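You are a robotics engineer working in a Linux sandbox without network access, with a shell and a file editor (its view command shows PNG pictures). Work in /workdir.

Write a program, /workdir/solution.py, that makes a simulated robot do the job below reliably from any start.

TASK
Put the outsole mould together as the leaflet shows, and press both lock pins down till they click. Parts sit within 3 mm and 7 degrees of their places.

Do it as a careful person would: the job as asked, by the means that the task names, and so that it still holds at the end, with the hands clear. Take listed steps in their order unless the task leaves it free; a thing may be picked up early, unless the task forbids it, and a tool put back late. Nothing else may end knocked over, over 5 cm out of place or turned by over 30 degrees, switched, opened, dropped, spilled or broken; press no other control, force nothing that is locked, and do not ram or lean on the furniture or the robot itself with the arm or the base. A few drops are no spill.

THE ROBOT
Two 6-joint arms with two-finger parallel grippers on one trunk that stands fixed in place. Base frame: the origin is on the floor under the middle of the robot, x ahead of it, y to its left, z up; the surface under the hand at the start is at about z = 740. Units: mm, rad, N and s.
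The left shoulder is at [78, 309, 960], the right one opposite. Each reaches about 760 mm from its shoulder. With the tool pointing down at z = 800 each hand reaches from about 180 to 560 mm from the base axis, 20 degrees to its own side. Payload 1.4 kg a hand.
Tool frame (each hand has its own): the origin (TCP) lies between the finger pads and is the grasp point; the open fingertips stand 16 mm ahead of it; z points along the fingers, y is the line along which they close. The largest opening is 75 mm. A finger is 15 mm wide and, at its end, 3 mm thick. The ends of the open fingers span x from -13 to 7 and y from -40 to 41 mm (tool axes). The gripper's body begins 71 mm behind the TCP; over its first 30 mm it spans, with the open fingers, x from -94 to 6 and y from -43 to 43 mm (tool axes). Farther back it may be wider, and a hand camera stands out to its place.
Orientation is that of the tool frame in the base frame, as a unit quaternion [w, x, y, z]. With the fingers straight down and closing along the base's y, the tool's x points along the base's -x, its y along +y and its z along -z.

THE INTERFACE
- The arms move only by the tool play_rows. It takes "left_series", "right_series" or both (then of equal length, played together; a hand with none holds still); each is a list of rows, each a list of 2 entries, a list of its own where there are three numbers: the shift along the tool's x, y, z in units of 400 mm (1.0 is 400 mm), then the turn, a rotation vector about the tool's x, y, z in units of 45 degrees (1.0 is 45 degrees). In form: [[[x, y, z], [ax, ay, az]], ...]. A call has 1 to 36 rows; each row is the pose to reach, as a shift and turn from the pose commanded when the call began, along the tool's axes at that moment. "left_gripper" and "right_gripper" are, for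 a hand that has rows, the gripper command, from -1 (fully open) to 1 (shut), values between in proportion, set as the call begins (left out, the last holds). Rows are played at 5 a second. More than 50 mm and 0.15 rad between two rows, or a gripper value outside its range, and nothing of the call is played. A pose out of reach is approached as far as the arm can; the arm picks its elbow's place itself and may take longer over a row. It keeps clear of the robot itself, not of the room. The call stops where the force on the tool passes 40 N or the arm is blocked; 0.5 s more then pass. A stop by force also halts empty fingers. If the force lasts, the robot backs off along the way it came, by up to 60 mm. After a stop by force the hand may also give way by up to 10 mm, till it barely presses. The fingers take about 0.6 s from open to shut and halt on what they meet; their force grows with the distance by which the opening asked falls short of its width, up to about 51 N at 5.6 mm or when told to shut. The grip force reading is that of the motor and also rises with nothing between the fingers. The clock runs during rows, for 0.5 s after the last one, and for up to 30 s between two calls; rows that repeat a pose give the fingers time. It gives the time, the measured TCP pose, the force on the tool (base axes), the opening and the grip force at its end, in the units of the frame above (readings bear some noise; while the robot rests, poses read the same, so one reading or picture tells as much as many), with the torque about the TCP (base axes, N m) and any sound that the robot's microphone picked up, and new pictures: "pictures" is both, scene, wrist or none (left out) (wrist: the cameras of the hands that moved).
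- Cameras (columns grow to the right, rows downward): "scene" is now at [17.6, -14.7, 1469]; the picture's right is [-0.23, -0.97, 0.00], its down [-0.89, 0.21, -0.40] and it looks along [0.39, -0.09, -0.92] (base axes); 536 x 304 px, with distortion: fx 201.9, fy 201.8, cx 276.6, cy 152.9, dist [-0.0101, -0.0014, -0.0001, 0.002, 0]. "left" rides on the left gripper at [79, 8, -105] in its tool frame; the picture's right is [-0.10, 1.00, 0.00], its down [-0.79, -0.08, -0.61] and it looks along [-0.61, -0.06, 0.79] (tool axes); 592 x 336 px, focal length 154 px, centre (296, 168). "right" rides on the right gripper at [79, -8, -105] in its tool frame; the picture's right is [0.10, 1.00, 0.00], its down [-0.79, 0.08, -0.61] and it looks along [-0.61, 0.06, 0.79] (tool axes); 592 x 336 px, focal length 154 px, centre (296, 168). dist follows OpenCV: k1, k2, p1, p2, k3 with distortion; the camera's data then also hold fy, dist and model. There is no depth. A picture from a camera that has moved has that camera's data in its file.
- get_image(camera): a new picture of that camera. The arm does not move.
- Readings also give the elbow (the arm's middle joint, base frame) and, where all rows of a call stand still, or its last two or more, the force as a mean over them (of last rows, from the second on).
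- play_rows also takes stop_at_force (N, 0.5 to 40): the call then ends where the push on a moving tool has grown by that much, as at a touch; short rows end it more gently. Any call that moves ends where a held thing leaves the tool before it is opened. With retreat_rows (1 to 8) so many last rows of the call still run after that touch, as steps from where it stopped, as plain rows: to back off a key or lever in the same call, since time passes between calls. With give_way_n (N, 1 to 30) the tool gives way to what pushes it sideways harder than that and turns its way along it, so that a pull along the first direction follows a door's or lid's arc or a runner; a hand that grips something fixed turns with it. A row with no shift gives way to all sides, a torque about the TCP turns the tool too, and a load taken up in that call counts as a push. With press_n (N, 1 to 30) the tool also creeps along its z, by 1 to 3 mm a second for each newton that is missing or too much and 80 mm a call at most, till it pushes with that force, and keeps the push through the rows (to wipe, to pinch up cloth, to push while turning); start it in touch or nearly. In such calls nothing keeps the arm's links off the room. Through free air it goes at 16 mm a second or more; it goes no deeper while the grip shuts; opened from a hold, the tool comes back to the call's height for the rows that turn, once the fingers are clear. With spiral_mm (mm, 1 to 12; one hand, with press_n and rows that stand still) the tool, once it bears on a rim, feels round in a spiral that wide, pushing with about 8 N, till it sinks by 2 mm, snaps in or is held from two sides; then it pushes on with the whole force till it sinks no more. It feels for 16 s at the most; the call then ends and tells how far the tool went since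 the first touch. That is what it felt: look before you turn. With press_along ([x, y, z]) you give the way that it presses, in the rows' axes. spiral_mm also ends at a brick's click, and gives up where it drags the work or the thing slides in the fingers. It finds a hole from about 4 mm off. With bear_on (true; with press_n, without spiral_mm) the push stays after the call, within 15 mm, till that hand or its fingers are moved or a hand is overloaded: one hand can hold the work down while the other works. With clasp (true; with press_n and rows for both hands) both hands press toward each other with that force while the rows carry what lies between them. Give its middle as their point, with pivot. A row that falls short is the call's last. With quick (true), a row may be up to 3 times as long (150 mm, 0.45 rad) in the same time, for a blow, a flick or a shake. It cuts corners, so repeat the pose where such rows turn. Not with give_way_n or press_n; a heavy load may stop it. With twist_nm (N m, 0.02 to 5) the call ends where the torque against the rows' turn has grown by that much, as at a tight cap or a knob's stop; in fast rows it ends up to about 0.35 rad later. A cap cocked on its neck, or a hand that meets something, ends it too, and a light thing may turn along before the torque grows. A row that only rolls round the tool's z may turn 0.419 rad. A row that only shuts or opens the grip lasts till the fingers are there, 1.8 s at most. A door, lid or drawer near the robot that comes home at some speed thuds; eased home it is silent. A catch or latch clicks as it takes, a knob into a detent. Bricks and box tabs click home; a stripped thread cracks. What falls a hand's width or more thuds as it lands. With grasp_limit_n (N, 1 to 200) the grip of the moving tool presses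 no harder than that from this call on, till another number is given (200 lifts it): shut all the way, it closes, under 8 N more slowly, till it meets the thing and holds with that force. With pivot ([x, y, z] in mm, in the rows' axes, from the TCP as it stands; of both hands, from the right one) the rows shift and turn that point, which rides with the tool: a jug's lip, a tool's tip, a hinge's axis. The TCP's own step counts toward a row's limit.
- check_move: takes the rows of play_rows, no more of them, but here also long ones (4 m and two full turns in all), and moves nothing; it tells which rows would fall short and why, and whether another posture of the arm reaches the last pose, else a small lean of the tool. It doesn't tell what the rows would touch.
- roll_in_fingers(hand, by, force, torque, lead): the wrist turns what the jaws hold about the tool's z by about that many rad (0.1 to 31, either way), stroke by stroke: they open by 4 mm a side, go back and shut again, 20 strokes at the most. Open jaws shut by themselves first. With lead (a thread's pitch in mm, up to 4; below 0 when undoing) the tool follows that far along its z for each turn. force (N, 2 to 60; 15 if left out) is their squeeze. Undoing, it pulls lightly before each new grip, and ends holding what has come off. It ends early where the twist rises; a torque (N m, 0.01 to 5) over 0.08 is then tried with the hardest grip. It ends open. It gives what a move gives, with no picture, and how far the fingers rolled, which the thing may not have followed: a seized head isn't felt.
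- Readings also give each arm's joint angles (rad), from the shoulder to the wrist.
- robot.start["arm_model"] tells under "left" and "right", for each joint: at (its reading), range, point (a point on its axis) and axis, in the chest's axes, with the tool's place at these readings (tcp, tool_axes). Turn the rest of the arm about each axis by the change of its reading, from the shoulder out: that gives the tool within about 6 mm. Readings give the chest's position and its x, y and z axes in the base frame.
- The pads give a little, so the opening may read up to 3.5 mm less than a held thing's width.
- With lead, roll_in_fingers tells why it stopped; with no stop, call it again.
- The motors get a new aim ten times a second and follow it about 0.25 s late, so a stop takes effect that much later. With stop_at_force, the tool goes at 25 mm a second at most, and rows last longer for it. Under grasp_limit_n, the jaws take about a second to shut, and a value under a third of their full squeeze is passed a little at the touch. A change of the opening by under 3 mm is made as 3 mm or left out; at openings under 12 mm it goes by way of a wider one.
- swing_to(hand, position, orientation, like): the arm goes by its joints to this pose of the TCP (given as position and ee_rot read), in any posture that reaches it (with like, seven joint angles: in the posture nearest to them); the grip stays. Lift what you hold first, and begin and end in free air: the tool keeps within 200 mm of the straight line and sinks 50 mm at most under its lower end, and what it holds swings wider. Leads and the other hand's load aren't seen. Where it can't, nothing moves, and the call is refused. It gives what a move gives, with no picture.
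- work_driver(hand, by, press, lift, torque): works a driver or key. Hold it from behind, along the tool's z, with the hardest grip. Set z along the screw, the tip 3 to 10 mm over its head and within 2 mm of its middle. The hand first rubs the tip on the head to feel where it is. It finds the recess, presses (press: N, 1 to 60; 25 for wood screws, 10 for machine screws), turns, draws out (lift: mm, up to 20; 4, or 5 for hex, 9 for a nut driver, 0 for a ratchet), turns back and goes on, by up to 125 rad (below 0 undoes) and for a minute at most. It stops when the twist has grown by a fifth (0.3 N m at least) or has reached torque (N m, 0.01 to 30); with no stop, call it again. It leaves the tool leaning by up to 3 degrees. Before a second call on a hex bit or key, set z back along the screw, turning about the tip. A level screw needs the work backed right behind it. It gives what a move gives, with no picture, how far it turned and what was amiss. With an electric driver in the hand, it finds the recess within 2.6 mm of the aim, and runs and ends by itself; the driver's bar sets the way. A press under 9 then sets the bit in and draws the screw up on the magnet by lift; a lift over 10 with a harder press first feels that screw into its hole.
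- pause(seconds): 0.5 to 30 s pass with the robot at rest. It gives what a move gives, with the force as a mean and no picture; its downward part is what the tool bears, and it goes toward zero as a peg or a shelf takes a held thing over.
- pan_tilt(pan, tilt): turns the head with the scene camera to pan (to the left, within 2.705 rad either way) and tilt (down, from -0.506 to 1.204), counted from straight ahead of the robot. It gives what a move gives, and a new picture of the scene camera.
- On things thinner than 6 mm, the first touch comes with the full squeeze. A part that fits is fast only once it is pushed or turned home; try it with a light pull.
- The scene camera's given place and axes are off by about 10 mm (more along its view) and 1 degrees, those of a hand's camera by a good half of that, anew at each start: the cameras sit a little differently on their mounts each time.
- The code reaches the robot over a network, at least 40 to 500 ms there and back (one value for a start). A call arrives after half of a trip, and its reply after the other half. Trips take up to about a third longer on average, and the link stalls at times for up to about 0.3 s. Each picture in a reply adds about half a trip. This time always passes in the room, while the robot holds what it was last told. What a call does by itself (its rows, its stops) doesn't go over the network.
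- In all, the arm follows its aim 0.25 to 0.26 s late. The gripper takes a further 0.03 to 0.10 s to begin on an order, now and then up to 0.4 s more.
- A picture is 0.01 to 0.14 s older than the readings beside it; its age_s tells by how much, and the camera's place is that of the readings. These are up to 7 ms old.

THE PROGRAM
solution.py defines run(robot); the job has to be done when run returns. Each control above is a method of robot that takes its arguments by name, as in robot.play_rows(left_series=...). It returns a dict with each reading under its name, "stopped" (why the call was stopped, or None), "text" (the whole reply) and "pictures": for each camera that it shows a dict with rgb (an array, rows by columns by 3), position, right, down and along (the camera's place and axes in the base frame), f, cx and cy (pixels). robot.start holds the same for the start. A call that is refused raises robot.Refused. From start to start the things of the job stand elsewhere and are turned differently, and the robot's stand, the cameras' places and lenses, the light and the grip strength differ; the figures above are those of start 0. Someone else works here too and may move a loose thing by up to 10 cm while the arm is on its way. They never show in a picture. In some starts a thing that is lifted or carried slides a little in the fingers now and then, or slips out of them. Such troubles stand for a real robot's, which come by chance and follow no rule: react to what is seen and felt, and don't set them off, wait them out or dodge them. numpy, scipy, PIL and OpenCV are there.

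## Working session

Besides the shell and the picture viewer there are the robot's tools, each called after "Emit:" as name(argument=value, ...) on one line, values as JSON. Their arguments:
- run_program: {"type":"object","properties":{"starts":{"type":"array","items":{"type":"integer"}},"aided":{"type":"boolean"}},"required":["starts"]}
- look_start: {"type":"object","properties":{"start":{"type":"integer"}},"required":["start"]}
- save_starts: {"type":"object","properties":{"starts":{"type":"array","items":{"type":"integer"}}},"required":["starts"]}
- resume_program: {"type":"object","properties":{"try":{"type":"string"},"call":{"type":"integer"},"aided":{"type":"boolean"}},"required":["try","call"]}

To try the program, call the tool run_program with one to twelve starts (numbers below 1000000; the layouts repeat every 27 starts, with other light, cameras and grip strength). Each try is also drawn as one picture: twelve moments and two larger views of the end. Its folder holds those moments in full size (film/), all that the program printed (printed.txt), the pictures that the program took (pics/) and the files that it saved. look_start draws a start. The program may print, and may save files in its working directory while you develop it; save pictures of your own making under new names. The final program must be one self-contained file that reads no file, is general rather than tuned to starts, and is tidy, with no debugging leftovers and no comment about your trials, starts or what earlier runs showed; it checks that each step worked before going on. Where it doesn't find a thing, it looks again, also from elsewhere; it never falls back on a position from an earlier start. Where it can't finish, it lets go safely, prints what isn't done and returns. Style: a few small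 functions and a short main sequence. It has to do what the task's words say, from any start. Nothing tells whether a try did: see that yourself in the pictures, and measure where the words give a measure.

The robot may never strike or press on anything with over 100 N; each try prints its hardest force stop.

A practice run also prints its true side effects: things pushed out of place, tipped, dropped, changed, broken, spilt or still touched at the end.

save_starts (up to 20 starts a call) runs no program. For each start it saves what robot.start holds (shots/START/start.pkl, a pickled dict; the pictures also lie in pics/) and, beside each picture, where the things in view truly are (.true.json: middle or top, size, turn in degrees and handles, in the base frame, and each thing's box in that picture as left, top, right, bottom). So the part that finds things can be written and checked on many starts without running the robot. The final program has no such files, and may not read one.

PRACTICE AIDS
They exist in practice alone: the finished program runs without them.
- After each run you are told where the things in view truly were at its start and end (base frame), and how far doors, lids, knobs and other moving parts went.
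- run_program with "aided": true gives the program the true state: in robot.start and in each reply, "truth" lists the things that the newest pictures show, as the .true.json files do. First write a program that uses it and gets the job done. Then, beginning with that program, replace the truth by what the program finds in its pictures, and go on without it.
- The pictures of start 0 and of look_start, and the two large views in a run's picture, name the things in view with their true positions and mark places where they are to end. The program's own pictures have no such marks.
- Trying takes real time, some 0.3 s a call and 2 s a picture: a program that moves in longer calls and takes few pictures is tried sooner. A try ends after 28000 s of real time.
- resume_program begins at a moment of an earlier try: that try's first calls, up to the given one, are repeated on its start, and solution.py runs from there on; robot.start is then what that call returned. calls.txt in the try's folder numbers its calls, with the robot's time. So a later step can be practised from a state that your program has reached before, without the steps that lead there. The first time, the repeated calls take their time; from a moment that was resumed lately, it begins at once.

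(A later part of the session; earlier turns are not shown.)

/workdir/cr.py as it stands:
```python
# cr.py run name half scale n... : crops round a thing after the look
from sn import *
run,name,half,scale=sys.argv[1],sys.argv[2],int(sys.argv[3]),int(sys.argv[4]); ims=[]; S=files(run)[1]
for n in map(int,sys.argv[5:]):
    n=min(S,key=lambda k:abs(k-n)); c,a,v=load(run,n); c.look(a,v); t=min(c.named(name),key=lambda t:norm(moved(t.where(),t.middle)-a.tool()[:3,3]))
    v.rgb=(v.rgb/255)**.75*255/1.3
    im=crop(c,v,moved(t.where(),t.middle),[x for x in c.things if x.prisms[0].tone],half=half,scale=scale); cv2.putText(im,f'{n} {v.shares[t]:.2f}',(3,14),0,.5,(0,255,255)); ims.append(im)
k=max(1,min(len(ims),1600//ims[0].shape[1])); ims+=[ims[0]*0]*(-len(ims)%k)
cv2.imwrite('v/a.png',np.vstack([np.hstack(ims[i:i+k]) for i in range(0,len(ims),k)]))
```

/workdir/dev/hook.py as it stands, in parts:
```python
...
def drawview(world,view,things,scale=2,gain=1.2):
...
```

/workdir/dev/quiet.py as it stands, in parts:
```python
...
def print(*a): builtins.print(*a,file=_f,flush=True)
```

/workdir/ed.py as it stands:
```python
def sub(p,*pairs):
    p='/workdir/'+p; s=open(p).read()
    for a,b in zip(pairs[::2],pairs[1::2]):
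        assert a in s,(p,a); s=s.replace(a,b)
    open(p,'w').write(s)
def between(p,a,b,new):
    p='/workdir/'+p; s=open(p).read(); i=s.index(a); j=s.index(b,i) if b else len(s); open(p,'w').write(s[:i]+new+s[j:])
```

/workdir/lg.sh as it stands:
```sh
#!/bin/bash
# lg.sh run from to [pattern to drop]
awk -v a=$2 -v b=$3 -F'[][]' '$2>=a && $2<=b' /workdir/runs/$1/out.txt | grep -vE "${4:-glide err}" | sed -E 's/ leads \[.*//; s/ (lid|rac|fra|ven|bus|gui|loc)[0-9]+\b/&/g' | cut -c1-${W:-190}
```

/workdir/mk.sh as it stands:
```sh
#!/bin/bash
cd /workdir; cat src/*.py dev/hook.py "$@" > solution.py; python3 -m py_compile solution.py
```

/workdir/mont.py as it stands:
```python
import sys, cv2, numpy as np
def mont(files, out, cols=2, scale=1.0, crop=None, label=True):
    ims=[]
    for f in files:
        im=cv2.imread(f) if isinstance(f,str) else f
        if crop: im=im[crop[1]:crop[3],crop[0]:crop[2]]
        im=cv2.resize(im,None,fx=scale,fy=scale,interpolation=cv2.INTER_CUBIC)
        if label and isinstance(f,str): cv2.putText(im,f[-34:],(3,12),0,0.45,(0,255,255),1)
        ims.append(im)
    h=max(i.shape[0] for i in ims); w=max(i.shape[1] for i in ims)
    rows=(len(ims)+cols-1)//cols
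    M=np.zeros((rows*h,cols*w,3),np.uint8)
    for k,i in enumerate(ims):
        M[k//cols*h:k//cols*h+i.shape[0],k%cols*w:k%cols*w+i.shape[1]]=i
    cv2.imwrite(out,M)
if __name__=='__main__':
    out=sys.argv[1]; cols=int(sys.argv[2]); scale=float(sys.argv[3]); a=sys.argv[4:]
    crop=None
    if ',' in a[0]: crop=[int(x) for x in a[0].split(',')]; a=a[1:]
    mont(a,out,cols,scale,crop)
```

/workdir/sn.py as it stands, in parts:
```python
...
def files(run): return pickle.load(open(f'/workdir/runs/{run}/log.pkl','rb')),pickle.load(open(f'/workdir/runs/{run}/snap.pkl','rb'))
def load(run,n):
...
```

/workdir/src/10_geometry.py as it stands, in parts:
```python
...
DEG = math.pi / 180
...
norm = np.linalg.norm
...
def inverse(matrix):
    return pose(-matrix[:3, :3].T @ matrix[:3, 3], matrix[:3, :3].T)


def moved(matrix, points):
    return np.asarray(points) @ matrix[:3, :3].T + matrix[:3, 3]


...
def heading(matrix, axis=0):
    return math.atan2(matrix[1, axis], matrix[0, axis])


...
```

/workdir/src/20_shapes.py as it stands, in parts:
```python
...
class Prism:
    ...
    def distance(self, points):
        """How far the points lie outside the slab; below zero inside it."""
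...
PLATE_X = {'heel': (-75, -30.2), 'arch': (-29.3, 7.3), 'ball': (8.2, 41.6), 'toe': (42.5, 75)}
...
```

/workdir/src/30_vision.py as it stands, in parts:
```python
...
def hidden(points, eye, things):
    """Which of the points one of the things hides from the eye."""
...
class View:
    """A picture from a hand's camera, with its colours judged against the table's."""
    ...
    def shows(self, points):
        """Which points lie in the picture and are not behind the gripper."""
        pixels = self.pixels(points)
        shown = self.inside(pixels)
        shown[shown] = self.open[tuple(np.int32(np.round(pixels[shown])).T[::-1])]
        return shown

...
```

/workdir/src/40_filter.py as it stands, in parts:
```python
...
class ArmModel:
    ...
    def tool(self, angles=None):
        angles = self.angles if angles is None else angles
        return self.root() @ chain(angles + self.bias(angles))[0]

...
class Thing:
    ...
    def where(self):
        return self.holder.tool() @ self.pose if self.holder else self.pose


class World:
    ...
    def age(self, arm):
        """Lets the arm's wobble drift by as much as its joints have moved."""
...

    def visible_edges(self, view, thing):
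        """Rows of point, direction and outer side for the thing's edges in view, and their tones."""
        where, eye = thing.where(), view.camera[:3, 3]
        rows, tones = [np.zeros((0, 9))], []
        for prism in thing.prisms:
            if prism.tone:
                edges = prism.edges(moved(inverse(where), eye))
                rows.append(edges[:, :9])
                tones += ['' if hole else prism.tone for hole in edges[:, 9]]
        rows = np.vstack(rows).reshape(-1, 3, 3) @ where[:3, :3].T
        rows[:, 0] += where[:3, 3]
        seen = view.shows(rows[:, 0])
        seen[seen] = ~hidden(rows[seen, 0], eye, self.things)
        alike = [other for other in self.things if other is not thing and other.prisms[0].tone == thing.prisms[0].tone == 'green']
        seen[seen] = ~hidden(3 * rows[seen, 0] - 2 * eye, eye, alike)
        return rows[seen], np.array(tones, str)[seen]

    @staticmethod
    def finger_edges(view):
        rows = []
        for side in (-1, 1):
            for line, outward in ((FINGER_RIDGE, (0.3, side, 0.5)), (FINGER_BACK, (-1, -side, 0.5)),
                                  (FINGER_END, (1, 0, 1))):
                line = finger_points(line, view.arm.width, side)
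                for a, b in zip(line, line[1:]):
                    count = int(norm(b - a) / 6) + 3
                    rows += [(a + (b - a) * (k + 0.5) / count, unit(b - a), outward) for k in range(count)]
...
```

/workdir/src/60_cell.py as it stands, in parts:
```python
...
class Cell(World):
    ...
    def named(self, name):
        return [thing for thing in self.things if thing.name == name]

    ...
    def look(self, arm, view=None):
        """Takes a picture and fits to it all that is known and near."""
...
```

Emit:
resume_program(try="024_start1", call=176, aided=true)

```text
start 1: the program ran to its end; ended at 612 s after 147 calls; force stops 1, the hardest at 40 N; side effects: none; picture: runs/026_start1/film.png
truly, at the start (base frame, mm): heel tread plate middle [483.0, -522.0, 752.0], turned -163.0 degrees; arch tread plate middle [670.0, -346.0, 747.0], turned 153.0 degrees; ball tread plate middle [452.0, -317.0, 747.0], turned -70.0 degrees; toe tread plate middle [579.0, -387.0, 747.0], turned -141.0 degrees; heel filler middle [497.0, -438.0, 745.0], turned -67.0 degrees; mould frame middle [438.0, -57.0, 751.0], turned -97.0 degrees; mould lid middle [502.0, 147.0, 755.0], turned 0.0 degrees; guide pin middle [617.0, 235.0, 782.0], turned -90.0 degrees; air vent middle [403.0, 235.0, 776.0], turned -90.0 degrees; guide pin middle [577.0, 235.0, 782.0], turned -90.0 degrees; air vent middle [369.0, 235.0, 776.0], turned -90.0 degrees; pouring bush middle [443.0, 235.0, 779.0], turned -90.0 degrees; lock pin middle [342.0, 310.0, 750.0], turned 171.0 degrees; lock pin middle [418.0, 282.0, 750.0], turned -134.0 degrees
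truly, at the end (base frame, mm): heel tread plate middle [547.0, -37.0, 775.0], turned -90.0 degrees; arch tread plate middle [548.0, -78.0, 770.0], turned -90.0 degrees; ball tread plate middle [547.0, -113.0, 770.0], turned -90.0 degrees; toe tread plate middle [545.0, -147.0, 770.0], turned -91.0 degrees; mould frame middle [438.0, -57.0, 751.0], turned -97.0 degrees; mould lid middle [502.0, 147.0, 755.0], turned 0.0 degrees; guide pin middle [617.0, 235.0, 782.0], turned -90.0 degrees; air vent middle [403.0, 235.0, 776.0], turned -90.0 degrees; guide pin middle [577.0, 235.0, 782.0], turned -90.0 degrees; air vent middle [369.0, 235.0, 776.0], turned -90.0 degrees; pouring bush middle [443.0, 235.0, 779.0], turned -90.0 degrees; lock pin middle [342.0, 310.0, 750.0], turned 171.0 degrees; lock pin middle [418.0, 282.0, 750.0], turned -134.0 degrees; mould leaflet middle [808.0, -54.0, 873.0], turned -103.0 degrees; yellow sandal middle [427.0, 495.0, 760.0], turned -5.0 degrees; shoe box right lid wing middle [381.0, 673.0, 741.0], turned to 0.0 degrees (shut 90.0, open 0.0)
truly, parts that move: shoe box right lid wing turns from 90 (shut) to 0 (open) degrees: 0 at the start, 0 to 0 on the way, 0 at the end; shoe box lid flap turns from 90 (shut) to 0 (open) degrees: 0 at the start, 0 to 0 on the way, 0 at the end
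^^^
  File "solution.py", line 1607, in fit
    raise Trouble(f'the {seat.name} is not in its place')
<run_path>.Trouble: the toe is not in its place
```

```bash
cd /workdir && ./lg.sh 026_start1 0 150 | head -150
```

```text
[0] ===== 4 toe t 364.9
[2] look r [301. 39. 74.] inn [0.6 1.1 1.1] bas78 fil70 q3 -0.2 | 
[2]  recognise [295. 34. 0.] toe@-40:0.84 toe@-75:0.78 heel@170:0.48 -> toe [300.1 37.1 0. ] yaw -40.0 up [0. 0.] true err [2.2 4.5 0. ] yaw -51 tilt 0
[2] == plan toe [300.6 34.8 -0. ] yaw -48.5 up [0. 0.] true err [2.6 2.2 -0. ] yaw -51 tilt 0 | r c10.5 w57 p30/30 y126/175 -> toe [59. -0. 23.] 1.3s
[4] look r [295. 38. 62.] inn [0.6 -1.2 -0.6] bas64 fra60 toe88 q3 -0.4 | 
[6] look r [296. 38. 44.] inn [-0. 0. -0.1] bas62 fra67 fil14 toe74 q3 -0.4 | 
[8] look r [295. 37. 25.] inn [-0.1 0.4 -0.2] bas59 fra73 fil51 toe69 q3 -0.3 | 
[9]  grip 0 moved [-0. 0.7 0.2] w 56.8 T [295. 37.8 25.5]
[10] look r [295. 37. 25.] inn [-0.1 -0.6 -0.4] bas61 fra70 fil52 toe48 q3 -0.3 | toe [300.1 34.2 0.2] up [0. 0.2] yaw -50.1 err [1.1 1.7 0.2]
[12] look r [296. 38. 54.] inn [-0. 0. 0.2] bas68 fra63 fil60 toe32 q3 -0.4 | toe [300.9 34.7 29.6] up [-0.3 0.2] yaw -50.5 err [0.9 1.2 0.6]
[12] == feel toe [0. 1.] 4 0 goal [58.8 -0. 23. ]
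[14] look r [59. -9. 83.] inn [0.9 0.5 1.2] bas64 lid28 rac37 fra68 hee76 bal68 toe94 q3 -0.5 | toe [64.2 -8. 58.4] up [0.3 3.7] yaw -0.0 err [-0.1 0.6 0.4]
[17] look r [58. -9. 64.] inn [0.3 -0.1 -0.4] bas57 lid46 rac34 fra66 sta56 arc96 hee73 toe100 q3 -0.5 | toe [63.7 -8.5 39.5] up [-0.1 3.7] yaw 0.1 err [-0.7 1.1 0.6]
[21] look r [57. -8. 57.] inn [-0. -0.2 -0.9] bas59 lid54 rac42 fra61 sta57 arc96 hee61 toe88 q3 -0.5 | toe [62.8 -7.8 33. ] up [-0.1 3.6] yaw -0.2 err [-0.5 0.8 0. ]
[22]  urge lag [-1.3 -1.6 -3. ] [-0.3 0.3 0.1] F [1.9 -9.2 2.4] toe [57.4 1.3 24.7] up [0.3 3.9] yaw 0.1 err [0. 1. -1.2]
[23]  urge lag [0.9 0.9 1.9] [-0.4 0.5 -0.3] F [0.1 7.5 7.3] toe [59.4 0.7 24.9] up [0.5 0.4] yaw -0.4 err [0.1 0.9 -2.1]
[24]  urge lag [-0.1 0.5 3.7] [-0.3 0.6 -0.2] F [0.8 3.3 6.1] toe [58.5 0.4 24.6] up [0.6 0.3] yaw -0.2 err [-0.8 0.5 -1.4]
[25]  urge lag [1.2 -0.3 3. ] [-0.2 0.3 -0.4] F [0.7 -0.6 3.8] toe [59.8 -0.4 24.6] up [0.3 0.2] yaw -0.4 err [0.5 0.8 -1.4]
[27] look r [53. -2. 51.] inn [-1.5 -0.3 1. ] bas59 lid56 rac43 fra59 sta28 arc100 hee81 bal92 toe71 q3 -0.4 | toe [58.3 -0.3 26.7] up [0.3 -0.1] yaw -0.3 err [-1.1 0.9 0.7]
[27] == sunk False [-0.5 -0.3 3.7] true err [-1.1 0.9 0.7] yaw -2 tilt 1
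[28] == feel toe [-0. -1.] 4 0 goal [58.8 -0. 23. ]
[31] look r [56. 0. 64.] inn [0.7 0.3 0.2] bas57 lid39 rac39 fra67 sta58 arc96 hee61 bal64 toe84 q3 -0.4 | toe [61.8 3.3 40.1] up [-0.2 -2.8] yaw -0.4 err [-0.6 1.2 0.1]
[36] look r [58. 4. 57.] inn [0.3 -0.3 -0.7] bas58 lid65 rac44 fra60 sta33 arc100 hee79 bal78 toe79 q3 -0.4 | toe [63.3 7.7 32.3] up [-0.1 -3.3] yaw -0.2 err [-1.1 0.4 0.3]
[37]  urge lag [-0.9 1. -0.5] [-0.1 0.8 -0.3] F [0.2 7.1 1.6] toe [57.5 -2.1 27.2] up [0.8 -3.5] yaw -0.3 err [-0.7 -1.4 -0.9]
[38]  urge lag [-1.3 -1.3 0.9] [-0.2 0.1 0.2] F [-0.8 0.8 4.1] toe [57.4 -1.3 23.9] up [0.1 0.2] yaw 0.2 err [-1. -0.2 -1.1]
[39]  urge lag [0.4 -0.4 1.7] [-0.1 0. 0.1] F [-0.4 -1.7 5. ] toe [59.1 -0.4 22.7] up [0. 0.1] yaw 0.1 err [-0.3 0.8 -1.3]
[41] look r [53. -2. 49.] inn [0. 0.3 0.5] bas60 lid52 rac43 fra60 sta24 arc99 hee76 bal100 q3 -0.4 | toe [58.4 -0.1 24.1] up [0.3 -0. ] yaw 0.0 err [-0.9 1.1 0.1]
[41] == sunk True [-0.4 -0.1 1.1] true err [-0.9 1.1 0.1] yaw -1 tilt 1
[42]  urge lag [-1.7 0.4 0.3] [0.4 0. 0.2] F [-3.9 6.7 -2.3] toe [59.7 0.6 24.4] up [0.4 -0.4] yaw 0.2 err [0.4 1.7 0.4]
[44]  grip 64.8 moved [0. 0. 0.] w 64.8 T [54. -1.7 49. ]
[47] look r [54. -2. 80.] inn [0.2 0.2 0.5] bas63 lid32 rac51 fra68 sta50 arc99 hee67 bal81 toe95 q3 -0.4 | 
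[49] look r [50. 21. 86.] inn [-1.5 -0.5 -0.6] bas86 lid54 rac59 fra73 sta80 arc86 hee57 bal60 toe57 q3 -0.2 | 
[49] == seated False toe [59.4 0.4 27.7] yaw -0.0 up [-1.6 -0.2] true err [-0.2 0.6 4.7] yaw -1 tilt 0
[49] == plan toe [59.4 0.4 27.7] yaw -0.0 up [-1.6 -0.2] true err [-0.2 0.6 4.7] yaw -1 tilt 0 | r c11.6 w57 p28/30 y175/175 -> toe [59. -0. 23.] 0.8s
[51] look r [50. -1. 91.] inn [0.5 0.5 0.3] bas59 lid18 rac24 fra74 sta87 arc93 hee69 bal92 toe97 q3 -0.5 | 
[53] look r [54. -2. 72.] inn [0.3 -0.1 0.1] bas59 lid40 rac61 fra67 sta57 arc88 hee70 bal92 toe97 q3 -0.4 | 
[56] look r [53. -1. 51.] inn [0.1 -0. -0.7] bas60 lid55 rac39 fra59 sta48 arc94 hee85 bal99 toe92 q3 -0.4 | 
[57]  grip 0 moved [0.7 -1.7 -0.7] w 55.9 T [53.9 -3. 49.9]
[58] look r [54. -3. 51.] inn [-0.1 0.2 -0.2] bas57 lid63 rac50 fra62 sta35 arc99 hee76 bal100 toe55 q3 -0.4 | toe [59. 0.1 28.5] up [-0.6 0.4] yaw -0.9 err [-0.5 -0.7 3.5]
[60] look r [55. -4. 79.] inn [0.7 -0.1 0.6] bas63 lid35 rac49 fra69 hee69 bal55 toe37 q3 -0.5 | toe [59.9 -1.5 56.5] up [-0.6 1.5] yaw -1.8 err [0.4 -1.1 3.5]
[60] == slid [2.2 -0.4 3.1] [4.1 0.8 -2.4] toe [60. -0.7 53.3] up [-1.4 -3.8] yaw -0.8 err [0.5 -1. 0.2]
[60] == feel toe [-0. -1.] 4 0 goal [58.8 -0. 23. ]
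[63] look r [56. 4. 68.] inn [-0.3 -0.1 0.3] bas51 lid40 rac56 fra64 sta29 arc94 hee80 bal74 toe78 q3 -0.6 | toe [61.1 7.7 42.8] up [-1.5 -2.8] yaw 2.0 err [0.6 -0.5 0.8]
[63] == slid [-0.1 -0.5 -0.7] [-1.4 1.5 -1.1] toe [61.1 7.7 42.8] up [-1.5 -2.8] yaw 2.0 err [0.6 -0.5 0.8]
[68] look r [59. 4. 56.] inn [0.4 0.1 -0.8] bas59 lid46 rac46 fra62 sta11 arc91 hee85 bal76 toe64 q3 -0.5 | toe [63.2 7.4 30.6] up [0.9 -2.8] yaw 0.8 err [0. -0.8 0.5]
[69]  urge lag [-1. 0.5 -3.5] [-0.1 0.5 -0.4] F [0.9 2.3 0.3] toe [57.5 -2.6 24.2] up [0.5 -3.5] yaw -0.4 err [0.2 -2.9 -0.9]
[70]  urge lag [-1. -1.4 -0.7] [-0.3 0.3 0. ] F [0.2 -4.1 5.5] toe [57.6 -1.5 22.2] up [0.3 0.3] yaw 0.0 err [0.3 -1.3 -1.7]
[72] look r [53. -2. 50.] inn [0.3 0.7 1.1] bas60 lid54 rac54 fra60 sta28 arc99 hee75 bal97 toe48 q3 -0.5 | toe [57.8 -0.3 23.8] up [0.2 0.1] yaw -0.1 err [0.4 -0.1 -0.2]
[72] == sunk True [-1. -0.3 0.8] true err [0.4 -0.1 -0.2] yaw 3 tilt 1
[73]  urge lag [0.5 0.4 0.7] [0.1 -0. 0.1] F [-2.3 3.2 -1.7] toe [61.3 0.1 24.5] up [0.2 0.1] yaw 0.1 err [1.9 -0.7 0.5]
[75]  grip 63.9 moved [0. 0. 0.] w 63.9 T [55.8 -1.4 50.4]
[78] look r [55. -1. 82.] inn [-0.1 -0.1 0.2] bas62 lid27 rac45 fra69 sta63 arc90 hee83 bal84 toe97 q3 -0.5 | 
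[80] look r [41. 7. 87.] inn [-0.7 -0.5 -1. ] bas67 lid23 rac68 fra73 sta99 arc91 hee77 bal100 toe85 q3 -0.4 | 
[80] == seated False toe [59.6 -0. 27.8] yaw 0.2 up [-1. 1.3] true err [0.1 0.3 4.8] yaw 3 tilt 0
[80] == plan toe [59.6 -0. 27.8] yaw 0.2 up [-1. 1.3] true err [0.1 0.3 4.8] yaw 3 tilt 0 | r c12.2 w57 p29/30 y174/175 -> toe [59. -0. 23.] 4.0s
[82] look r [53. -2. 88.] inn [1.1 0.2 0.2] bas60 lid21 rac35 fra73 sta85 arc88 hee74 bal100 toe95 q3 -0.6 | 
[84] look r [54. -2. 72.] inn [-0.1 0.1 0.5] bas60 lid34 rac57 fra66 sta56 arc96 hee64 bal95 toe92 q3 -0.5 | 
[86] look r [53. -1. 54.] inn [-0.4 0.5 0.5] bas58 lid58 rac47 fra60 sta44 arc100 hee60 bal94 toe89 q3 -0.5 | 
[87]  grip 0 moved [0.5 -0.1 -2.1] w 56.1 T [53.8 -1.1 52.4]
[88] look r [53. -2. 51.] inn [-0.6 -0.7 -0.9] bas59 lid53 rac34 fra59 sta37 arc100 hee73 bal92 toe95 q3 -0.5 | toe [58.6 -0.2 27.2] up [0.4 1.2] yaw -0.6 err [-0.7 -0.9 4.3]
[90] look r [54. -3. 80.] inn [0.4 -0.2 -0.1] bas61 lid24 rac47 fra70 hee74 bal62 toe50 q3 -0.5 | toe [59.8 -0.9 55.3] up [0.6 1.1] yaw -0.9 err [0.5 -0.6 4.3]
[90] == slid [2.1 -0.4 2.7] [1.2 1.8 -1.6] toe [60.4 -0.7 52.2] up [-1.2 -0.5] yaw 0.1 err [0.8 -0.6 1.2]
[90] == feel toe [-0. -1.] 4 0 goal [58.8 -0. 23. ]
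[93] look r [59. 2. 68.] inn [0.2 0.2 -0.1] bas55 lid36 rac34 fra67 sta54 arc100 hee76 bal97 toe79 q3 -0.4 | toe [64.3 5.4 40.2] up [0.1 -2.6] yaw 0.6 err [-0.1 0.2 1.1]
[98] look r [58. 4. 61.] inn [0.1 -0.2 -0.3] bas59 lid46 rac59 fra65 sta29 arc100 hee75 bal90 toe73 q3 -0.4 | toe [62.9 8.2 33.4] up [0.5 -3.3] yaw 0.0 err [-0.4 -0.1 0.4]
[99]  urge lag [-2.8 0.8 -3.3] [0.3 0.4 -0.1] F [-0.9 9.8 1.2] toe [55.8 -2.1 24.4] up [0.4 -3.9] yaw -0.1 err [-1.5 -1.5 -0.6]
[100]  urge lag [-1.9 -1.3 -1.3] [-0.3 0.1 0.2] F [0.5 -1.8 5.1] toe [56.8 -1.4 21.7] up [0.1 0.3] yaw 0.2 err [-0.5 -1.2 -1.3]
[102] look r [51. -2. 51.] inn [0.5 0.9 0.5] bas62 lid50 rac45 fra61 sta33 arc100 hee64 bal100 toe52 q3 -0.5 | toe [56.8 -0.3 23.5] up [0.3 -0.1] yaw -0.2 err [-0.5 -0.1 0.5]
[102] == sunk True [-2. -0.3 0.5] true err [-0.5 -0.1 0.5] yaw 1 tilt 2
[103]  urge lag [-0. 0.4 0.3] [0.2 -0. 0.1] F [-2. 6.2 -1.2] toe [59.8 0.2 23.8] up [0.3 -0.3] yaw -0.1 err [0.4 0.3 0.8]
[105]  grip 63.9 moved [0. 0.1 -0. ] w 63.9 T [54. -1.6 51.8]
[108] look r [54. -1. 82.] inn [0.4 -0.4 0.5] bas66 lid28 rac45 fra71 sta49 arc97 hee62 bal85 toe92 q3 -0.5 | 
[110] look r [65. -6. 109.] inn [-1.1 -0.5 -1. ] bas83 lid47 rac52 fra87 sta92 arc88 hee69 bal82 toe74 q3 -0.1 | 
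[110] == seated False toe [59.5 0.3 27.1] yaw 0.3 up [-2.4 0.4] true err [-0.1 0.5 4.1] yaw 1 tilt 0
[110] == plan toe [59.5 0.3 27.1] yaw 0.3 up [-2.4 0.4] true err [-0.1 0.5 4.1] yaw 1 tilt 0 | r c11.8 w57 p28/30 y175/175 -> toe [59. -0. 23.] 0.8s
[112] look r [50. -1. 89.] inn [0.8 0.9 1. ] bas58 lid20 rac42 fra75 sta92 arc89 hee75 bal99 toe95 q3 -0.5 | 
[117] look r [53. -1. 71.] inn [0.2 -0.7 -0.6] bas67 lid32 rac53 fra68 sta51 arc96 hee71 bal98 toe97 q3 -0.5 | 
[119] look r [54. -1. 52.] inn [-0.1 0.1 -0.1] bas61 lid54 rac46 fra60 sta60 arc100 hee75 bal100 toe89 q3 -0.4 | 
[120]  grip 0 moved [-0.3 -1.9 3.5] w 0.0 T [53.3 -3. 55.4]
[121]  grip 66.5 moved [-0.3 0.2 1.1] w 66.8 T [53. -2.8 56.5]
[121] TROUBLE the toe is not between the fingers
[121] == recover 66.8
[124] == plan toe [59.5 0.2 27.5] yaw -0.1 up [-1.6 -0.1] true err [0.9 -0.7 4.5] yaw 1 tilt 0 | r c11.6 w57 p28/30 y175/175 -> toe [59. -0. 23.] 0.8s
[126] look r [51. -3. 90.] inn [-0.7 -0.2 0.6] bas59 lid20 rac40 fra74 sta88 arc88 hee54 bal100 toe100 q3 -0.5 | 
[128] look r [53. -2. 71.] inn [-0. 0.4 0.2] bas61 lid32 rac57 fra69 sta52 arc100 hee60 bal100 toe95 q3 -0.5 | 
[130] look r [54. -2. 53.] inn [0.4 -0. -0.3] bas62 lid51 rac52 fra61 sta51 arc100 hee72 bal100 toe92 q3 -0.4 | 
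[131] STOPPED stopped in row 1 (right hand): the force on the tool passed its limit at 40 N (the readings are from after the stop); the commanded pose is now the me
[132] TROUBLE the right arm was stopped: stopped in row 1 (right hand): the force on the tool passed its limit at 40 N (the readings are from after the stop); the commanded pose is now the m
[132] == recover 0.0
[135] == plan toe [59.1 0.9 27.8] yaw 0.9 up [-0.8 -1.2] true err [2.6 -0.1 4.8] yaw 1 tilt 0 | r c11.5 w57 p29/30 y177/175 -> toe [59. -0. 23.] 0.8s
[137] look r [57. -0. 89.] inn [1.5 0.6 -0.1] bas59 lid18 rac31 fra74 sta86 arc94 hee54 bal100 toe97 q3 -0.5 | 
[140] look r [53. -3. 70.] inn [-1.5 -0.6 0.1] bas60 lid35 rac59 fra65 sta49 arc100 hee53 bal100 toe97 q3 -0.4 | 
[142] look r [52. -2. 52.] inn [-0.4 0.1 -0.2] bas62 lid56 rac39 fra59 sta52 arc100 hee71 bal96 toe95 q3 -0.4 | 
[143]  grip 0 moved [2. 1.3 3.6] w 0.0 T [54.1 -1. 55.9]
[144]  grip 66.5 moved [-1.7 8.3 2.4] w 66.6 T [52.4 7.2 58.4]
[144] TROUBLE the toe is not between the fingers
[144] == recover 66.6
[147] TROUBLE the toe is not in its place
[147] c.park(c.arm)
```

```bash
cd /workdir && cat sn.py && cat core.py | head -30; python3 cr.py 026_start1 toe 70 4 49 51 110 126 2 4
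```

```text
from core import *
import core,functools
class Fake:
    Refused=Exception
    def __init__(s,st): s.start=st
@functools.lru_cache(2)
def files(run): return pickle.load(open(f'/workdir/runs/{run}/log.pkl','rb')),pickle.load(open(f'/workdir/runs/{run}/snap.pkl','rb'))
def load(run,n):
    (st,L),S=files(run); S=S[n]; c=[x for x in (globals().get('Fitter'),globals().get('Cell')) if x][0](Fake(st)); A={a.name:a for a in c.arms}
    for t in list(c.things): c.remove(t)
    for name,where,h in S['things']:
        t=c.add(name,where.copy(),np.zeros(6)); t.holder=A.get(h)
        if h: A[h].load=t
    c.base=c.things[0]; c.covariance=np.float64(S['cov'])
    for h,d in S['arms'].items():
        A[h].__dict__.update({k:({kk:vv.copy() for kk,vv in v.items()} if k=='errors' else v) for k,v in d.items()}); A[h].aim=A[h].angles
    a=A[S['arm']]; c.arm=a
    return c,a,View(a,L[n-1][2]['pictures'][a.name])
def ortho(v,M,z,w,h,res):
    u,t=np.meshgrid((np.arange(int(w*res))+.5)/res-w/2,-((np.arange(int(h*res))+.5)/res-h/2))
    P=moved(M,np.stack([u,t,np.full_like(u,z)],-1)); return np.clip(sampled(v.rgb,v.pixels(P))[...,::-1]*150/np.exp(v.arm.table_light),0,255).astype(np.uint8)
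def crop(c,v,point,things,half=45,scale=6):
    im=drawview(c,v,things,scale); x,y=np.int32(v.pixels(np.array(point,float))*scale); im=np.pad(im,((half*scale,)*2,(half*scale,)*2,(0,0)))
    return im[y:y+2*half*scale,x:x+2*half*scale]
import glob,pickle,sys,time
for f in sorted(glob.glob('/workdir/src/*.py')): exec(compile(open(f).read(),f,'exec'))
from mont import mont
np.set_printoptions(precision=2,suppress=True,linewidth=190)
def drawview(world,view,things,scale=2,gain=1.3,meas=False):
    im=cv2.resize(np.clip(view.rgb[...,::-1]*gain,0,255).astype(np.uint8),None,fx=scale,fy=scale,interpolation=cv2.INTER_CUBIC)
    for t in things:
        rows,tones=world.visible_edges(view,t) if t else world.finger_edges(view)
        if not len(rows): continue
        px=view.pixels(rows[:,0]); r,n,o,c,s=world.measure(view,t,world.covariance,0)
        for (x,y),oo,cc in zip(px,o,c):
            cv2.circle(im,(int(((x+.5)*scale-.5)*16),int(((y+.5)*scale-.5)*16)),12,(0,255,0) if cc>.3 and abs(oo)<1 else (0,0,255),-1,cv2.LINE_AA,4)
    return im
def robot2world(B): return pose((0,0,-740),rot_z(90*DEG))@pose((-B[0],-B[1]-12,0))Traceback (most recent call last):
  File "/workdir/cr.py", line 5, in <module>
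    n=min(S,key=lambda k:abs(k-n)); c,a,v=load(run,n); c.look(a,v); t=min(c.named(name),key=lambda t:norm(moved(t.where(),t.middle)-a.tool()[:3,3]))
                                                                      ~~~^^^^^^^^^^^^^^^^^^^^^^^^^^^^^^^^^^^^^^^^^^^^^^^^^^^^^^^^^^^^^^^^^^^^^^^^^^^
ValueError: min() iterable argument is empty
```

View /workdir/v/a.png

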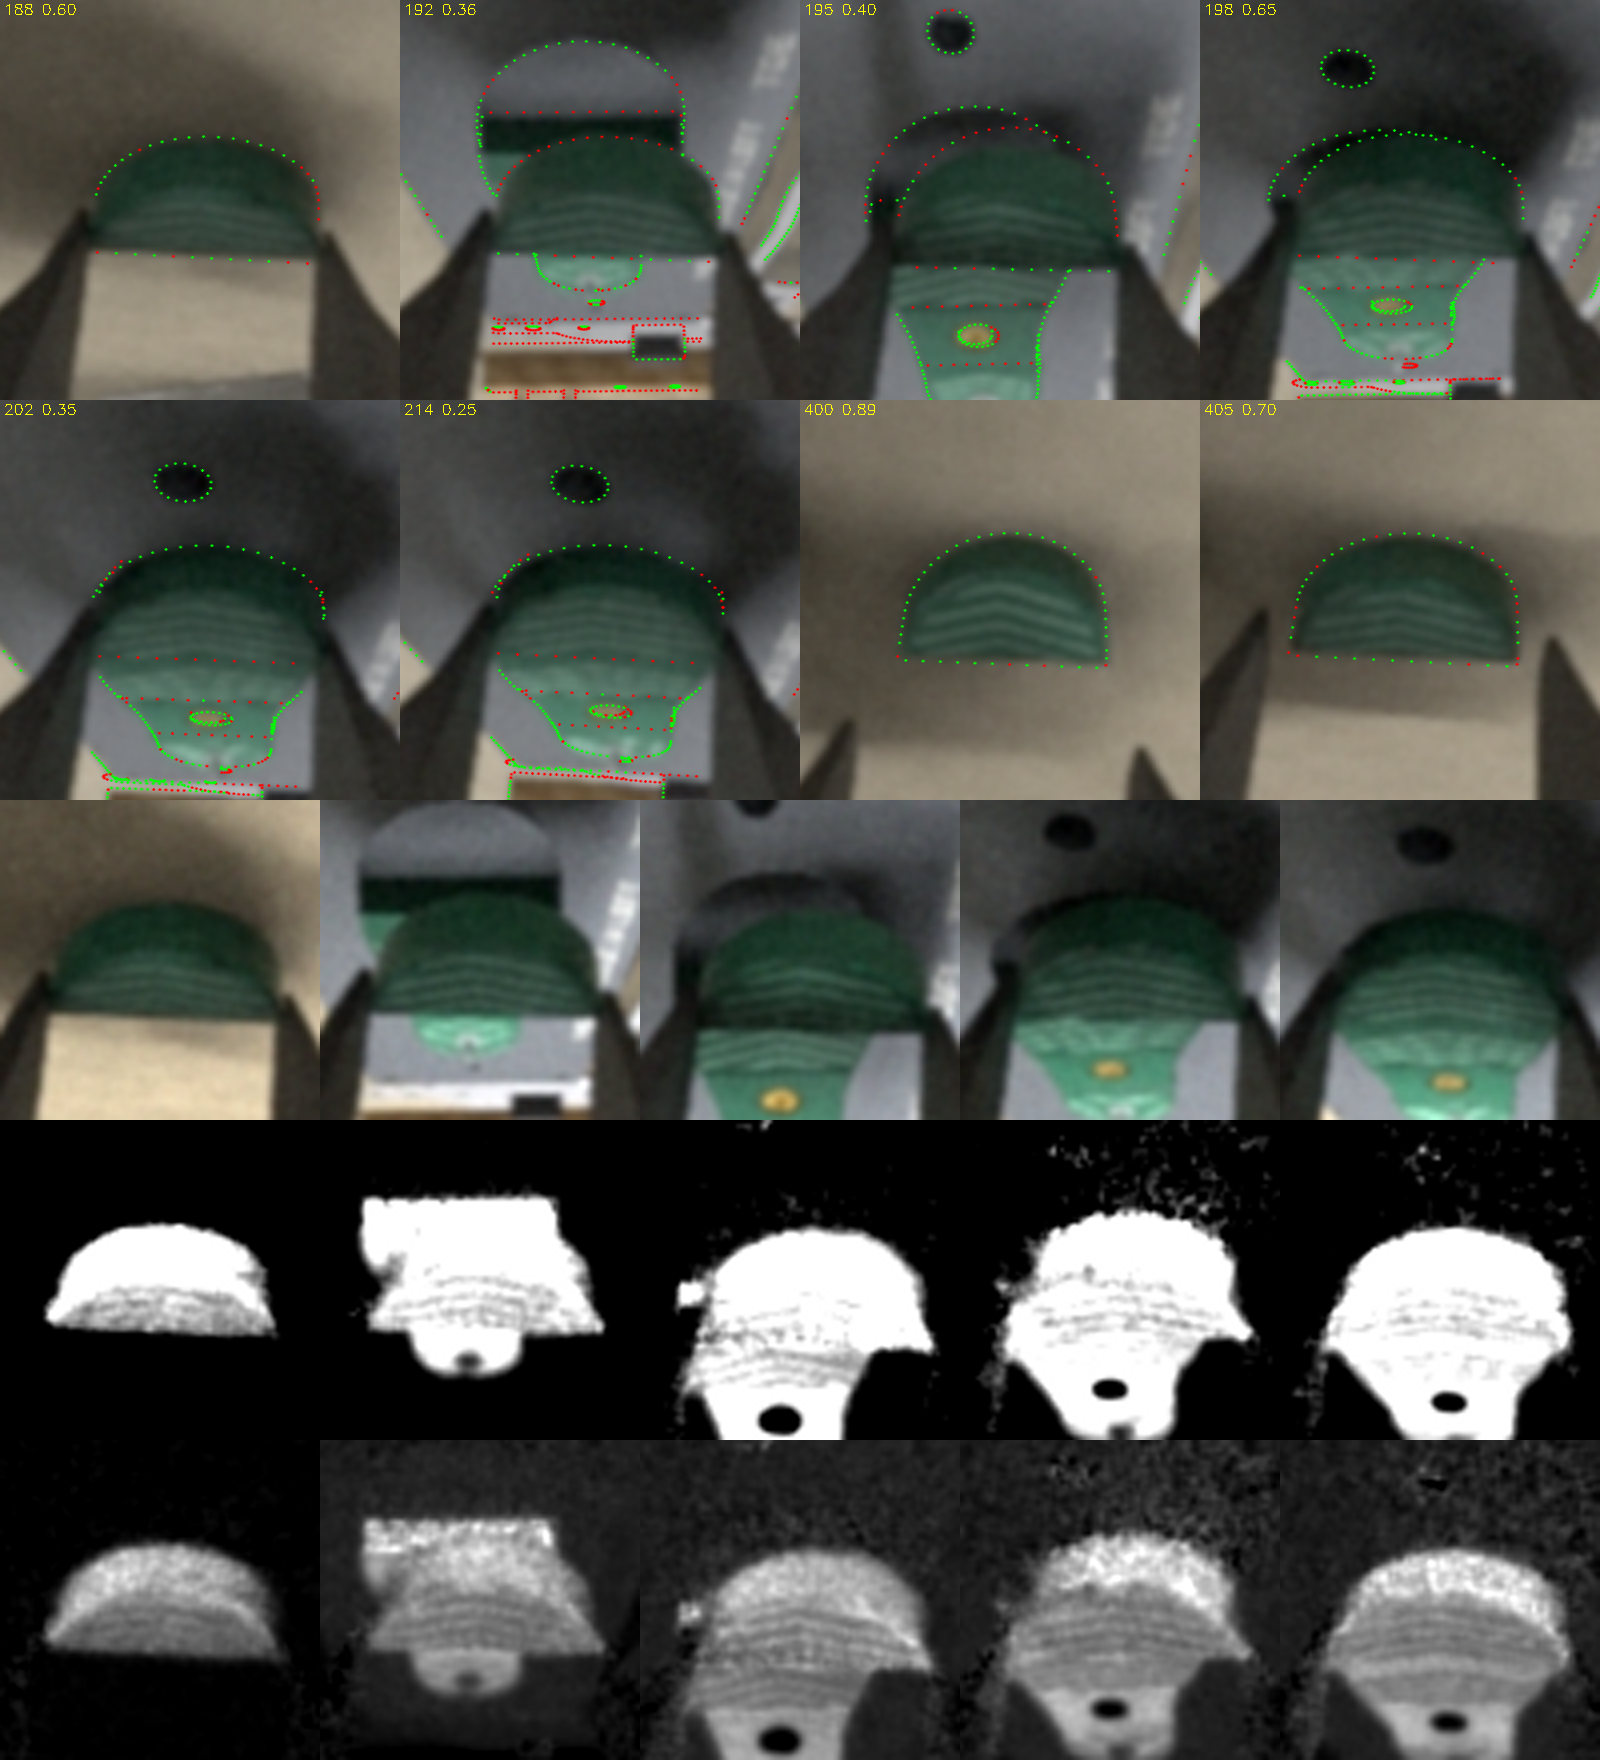

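```bash
cd /workdir && rm v/a.png && python3 cr.py 026_start1 toe 65 4 41 47 49 51 110 126
```

```text
(no output)
```

View /workdir/v/a.png

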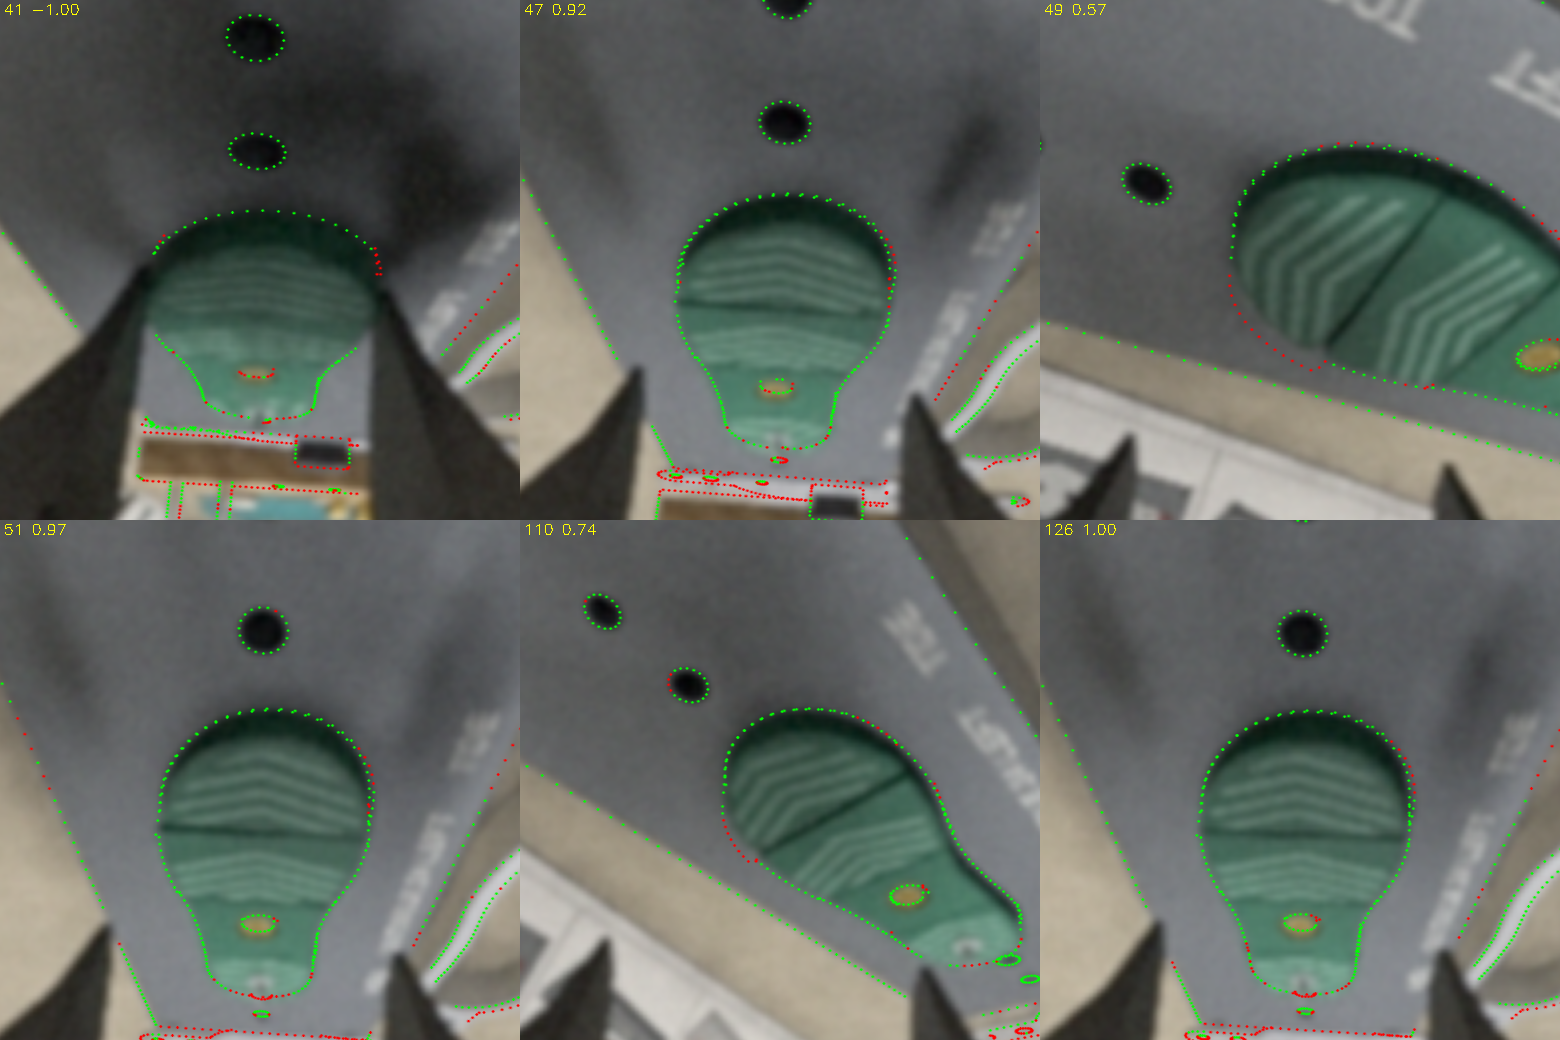

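```bash
cd /workdir && python3 - <<'E'
from ed import *
sub('src/40_filter.py',"""        seen[seen] = ~hidden(rows[seen, 0], eye, self.things)
        alike = [other for other in self.things if other is not thing and other.prisms[0].tone == thing.prisms[0].tone == 'green']
        seen[seen] = ~hidden(3 * rows[seen, 0] - 2 * eye, eye, alike)
""","""        seen[seen] = ~hidden(rows[seen, 0], eye, self.things)
        if thing.prisms[0].tone == 'green':
            plates = [other for other in self.things if other is not thing and other.name in PLATE_X]
            seen[seen] = ~hidden(3 * rows[seen, 0] - 2 * eye, eye, plates)
            seen &= self.base.prisms[0].distance(rows[:, 0]) > 2.5
""","""        \"\"\"Rows of point, direction and outer side for the thing's edges in view, and their tones.\"\"\"
""","""        \"\"\"Rows of point, direction and outer side for the thing's edges in view, and their tones.

        A plate's edges before another plate, or at the pocket's rim, cannot be told apart and are left out.
        \"\"\"
""")
E
cat > ch.py <<'E'
# ch.py run name n... : chains looks over snapshots with the present code
from sn import *
run,name=sys.argv[1:3]; ns=list(map(int,sys.argv[3:])); (st,L),S=files(run); c,a,v=load(run,ns[0])
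for i,n in enumerate(ns):
    if i:
        s=S[n]; a=[x for x in c.arms if x.name==s['arm']][0]; d=s['arms'][a.name]; a.travel=np.abs(a.angles-d['angles']); a.angles,a.direction,a.width=d['angles'],d['direction'],d['width']; c.age(a); v=View(a,L[n-1][2]['pictures'][a.name])
    c.look(a,v); t=min(c.named(name),key=lambda t:norm(moved(t.where(),t.middle)-a.tool()[:3,3])); w=t.where()
    print(n,np.round(w[:3,3],1),np.round(w[:2,2]/DEG,1),round(heading(w)/DEG,1),round(v.shares[t],2),'sd',np.round(np.sqrt(np.diag(c.covariance[c.slots[t],c.slots[t]]))*[1,1,1,57,57,57],1))
E
python3 ch.py 026_start1 toe 47 49 51; python3 ch.py 026_start1 toe 78 80 82;  python3 ch.py 026_start1 toe 108 110 112; grep -n "seated" runs/024_start1/out.txt | cut -c1-150
```

```text
47 [59.5  0.2 24. ] [ 0.2 -1. ] 0.1 -1 sd [1.6 0.7 1.9 2.3 2.6 1.7]
49 [60.   0.  23.3] [ 0.5 -0.8] -0.0 0.31 sd [0.9 0.7 1.3 2.1 2.4 1.6]
51 [60.1  0.1 23.1] [ 0.4 -1.2] -0.1 -1 sd [0.8 0.7 1.3 2.1 2.4 1.6]
78 [60.8  0.2 24.2] [ 0.1 -0.3] -0.0 -1 sd [2.1 0.9 2.1 2.5 2.9 2.4]
80 [60.2 -0.  23. ] [-0.7 -0.3] 0.3 -1 sd [1.9 0.8 1.9 2.5 2.9 2.3]
82 [60.3 -0.1 23.1] [-0.6 -0.3] 0.2 -1 sd [1.8 0.8 1.8 2.4 2.8 2.3]
108 [59.7 -0.  23.6] [ 0.1 -1. ] 0.0 -1 sd [2.3 0.8 2.2 2.5 2.9 2.2]
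110 [60.7 -0.1 23.1] [-0.1 -0.4] 0.2 0.92 sd [1.3 0.8 1.8 2.3 2.8 1.9]
112 [60.8 -0.1 23.1] [-0.1 -0.8] 0.3 -1 sd [1.2 0.7 1.8 2.3 2.8 1.9]
54:[76] == seated True stamp [-10.1 0.8 16.8] yaw 120.0 up [0.2 -0.5] true err [-0.4 -0.3 1.3] yaw -25 tilt 0
86:[108] == seated True arch [-10.3 -0.3 23.3] yaw 0.5 up [2.3 -0.3] true err [-1.4 0.1 0.3] yaw 0 tilt 0
120:[143] == seated True heel [-54.5 0.5 22. ] yaw -0.7 up [-0. -1.7] true err [-1.8 -0.7 -1. ] yaw -2 tilt 0
153:[176] == seated True ball [24.5 -0.5 21.8] yaw 0.2 up [0.6 -0.4] true err [0.2 0.2 -1.2] yaw 0 tilt 0
475:[495] == seated True toe [60. -0.5 22.8] yaw -0.4 up [-1.4 0.4] true err [0.4 -0.3 -0.2] yaw 0 tilt 0
506:[527] == seated True filler [-54. -0.4 38.8] yaw 119.8 up [-1.1 1.7] true err [-0.4 -0.2 0.8] yaw 65 tilt 0
```

```bash
cd /workdir && python3 - <<'E'
from ed import *
between('src/40_filter.py','    def visible_edges(','    @staticmethod\n    def finger_edges','''    def visible_edges(self, view, thing):
        """Rows of point, direction and outer side for the thing's edges in view, and their tones.

        A plate's outline against another plate is left out, and at the pocket's rim its top edge stands in for it.
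        """
        where, eye = thing.where(), view.camera[:3, 3]
        rows, tones = [], []
        for prism in thing.prisms:
            if prism.tone:
                edges = prism.edges(moved(inverse(where), eye))
                rows.append(edges[:, :9])
                tones += ['' if hole else prism.tone for hole in edges[:, 9]]
        rows, tones = np.vstack(rows).reshape(-1, 3, 3) @ where[:3, :3].T, np.array(tones, str)
        rows[:, 0] += where[:3, 3]
        seen = np.ones(len(rows), bool)
        if thing.name in PLATE_X:
            sunk = self.base.prisms[0].distance(rows[:, 0]) < 2.5
            rows[sunk, 0] += thing.prisms[0].top * where[:3, 2]
            tones[sunk] = ''
            plates = [other for other in self.things if other is not thing and other.name in PLATE_X]
            seen = sunk | ~hidden(3 * rows[:, 0] - 2 * eye, eye, plates)
        seen &= view.shows(rows[:, 0])
        seen[seen] = ~hidden(rows[seen, 0], eye, self.things)
        return rows[seen], tones[seen]

''')
sub('sn.py',"im=drawview(c,v,things,scale)","im=drawview(c,v,[t for t in things if t.prisms[0].tone],scale)")
sub('dev/hook.py',"        rows,tones=world.visible_edges(view,t)\n","        rows,tones=world.visible_edges(view,t) if t.prisms[0].tone else ([],0)\n")
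E
python3 ch.py 026_start1 toe 47 49 51; python3 ch.py 026_start1 toe 78 80 82;  python3 ch.py 026_start1 toe 108 110 112; for p in "arch 106 108" "heel 141 143" "ball 174 176"; do python3 ch.py 024_start1 $p; done; python3 cr.py 026_start1 toe 65 4 21 27 41 47 78 108
```

```text
47 [59.8 -0.1 23.3] [0.1 1.7] 1.0 0.8 sd [1.5 0.7 1.3 1.2 2.  1.7]
49 [59.2  0.2 21.9] [-1.   0.8] 1.4 0.73 sd [0.6 0.5 0.5 0.8 1.3 1.2]
51 [59.   0.2 21.8] [-0.9  1.2] 1.7 0.82 sd [0.6 0.5 0.4 0.7 1.1 1.1]
78 [60.8  0.  24.2] [0.6 1.3] 0.8 0.81 sd [2.  0.8 1.6 1.2 2.1 2.1]
80 [59.8 -0.2 22.8] [0.3 1.8] 1.0 0.77 sd [1.6 0.8 1.3 1.  1.7 1.9]
82 [59.3 -0.2 22.5] [0.4 2. ] 1.1 0.88 sd [1.5 0.8 1.2 1.  1.5 1.9]
108 [60.  -0.4 23.2] [-0.3  2.3] 1.2 0.8 sd [2.1 0.9 1.7 1.2 2.1 2. ]
110 [59.1  0.6 22. ] [-2.4  0.7] 2.7 0.72 sd [1.  0.7 0.7 1.  1.6 1.8]
112 [58.7  0.8 21.7] [-2.1  0.6] 2.8 0.66 sd [0.9 0.7 0.6 0.9 1.4 1.7]
106 [-12.8  -0.4  22.4] [ 3.  -1.2] 0.8 0.78 sd [1.8 0.3 0.9 0.9 0.9 0.8]
108 [-10.5  -0.4  23.2] [ 2.8 -0.8] 0.8 0.75 sd [0.4 0.3 0.3 0.6 0.8 0.6]
141 [-56.4   0.4  22. ] [-2.4 -2. ] -1.0 0.93 sd [1.7 0.4 1.3 1.3 1.7 1.3]
143 [-53.9   0.5  22.4] [-0.2 -2. ] -0.9 0.68 sd [0.5 0.3 0.4 1.  0.8 1.1]
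174 [23.6 -0.6 24.3] [ 1.6 -0.8] 0.6 0.86 sd [1.  0.4 2.5 1.8 2.8 0.8]
176 [24.2 -0.6 22.3] [ 1.7 -0.4] 0.3 0.83 sd [0.4 0.3 0.5 1.1 1.1 0.7]
```

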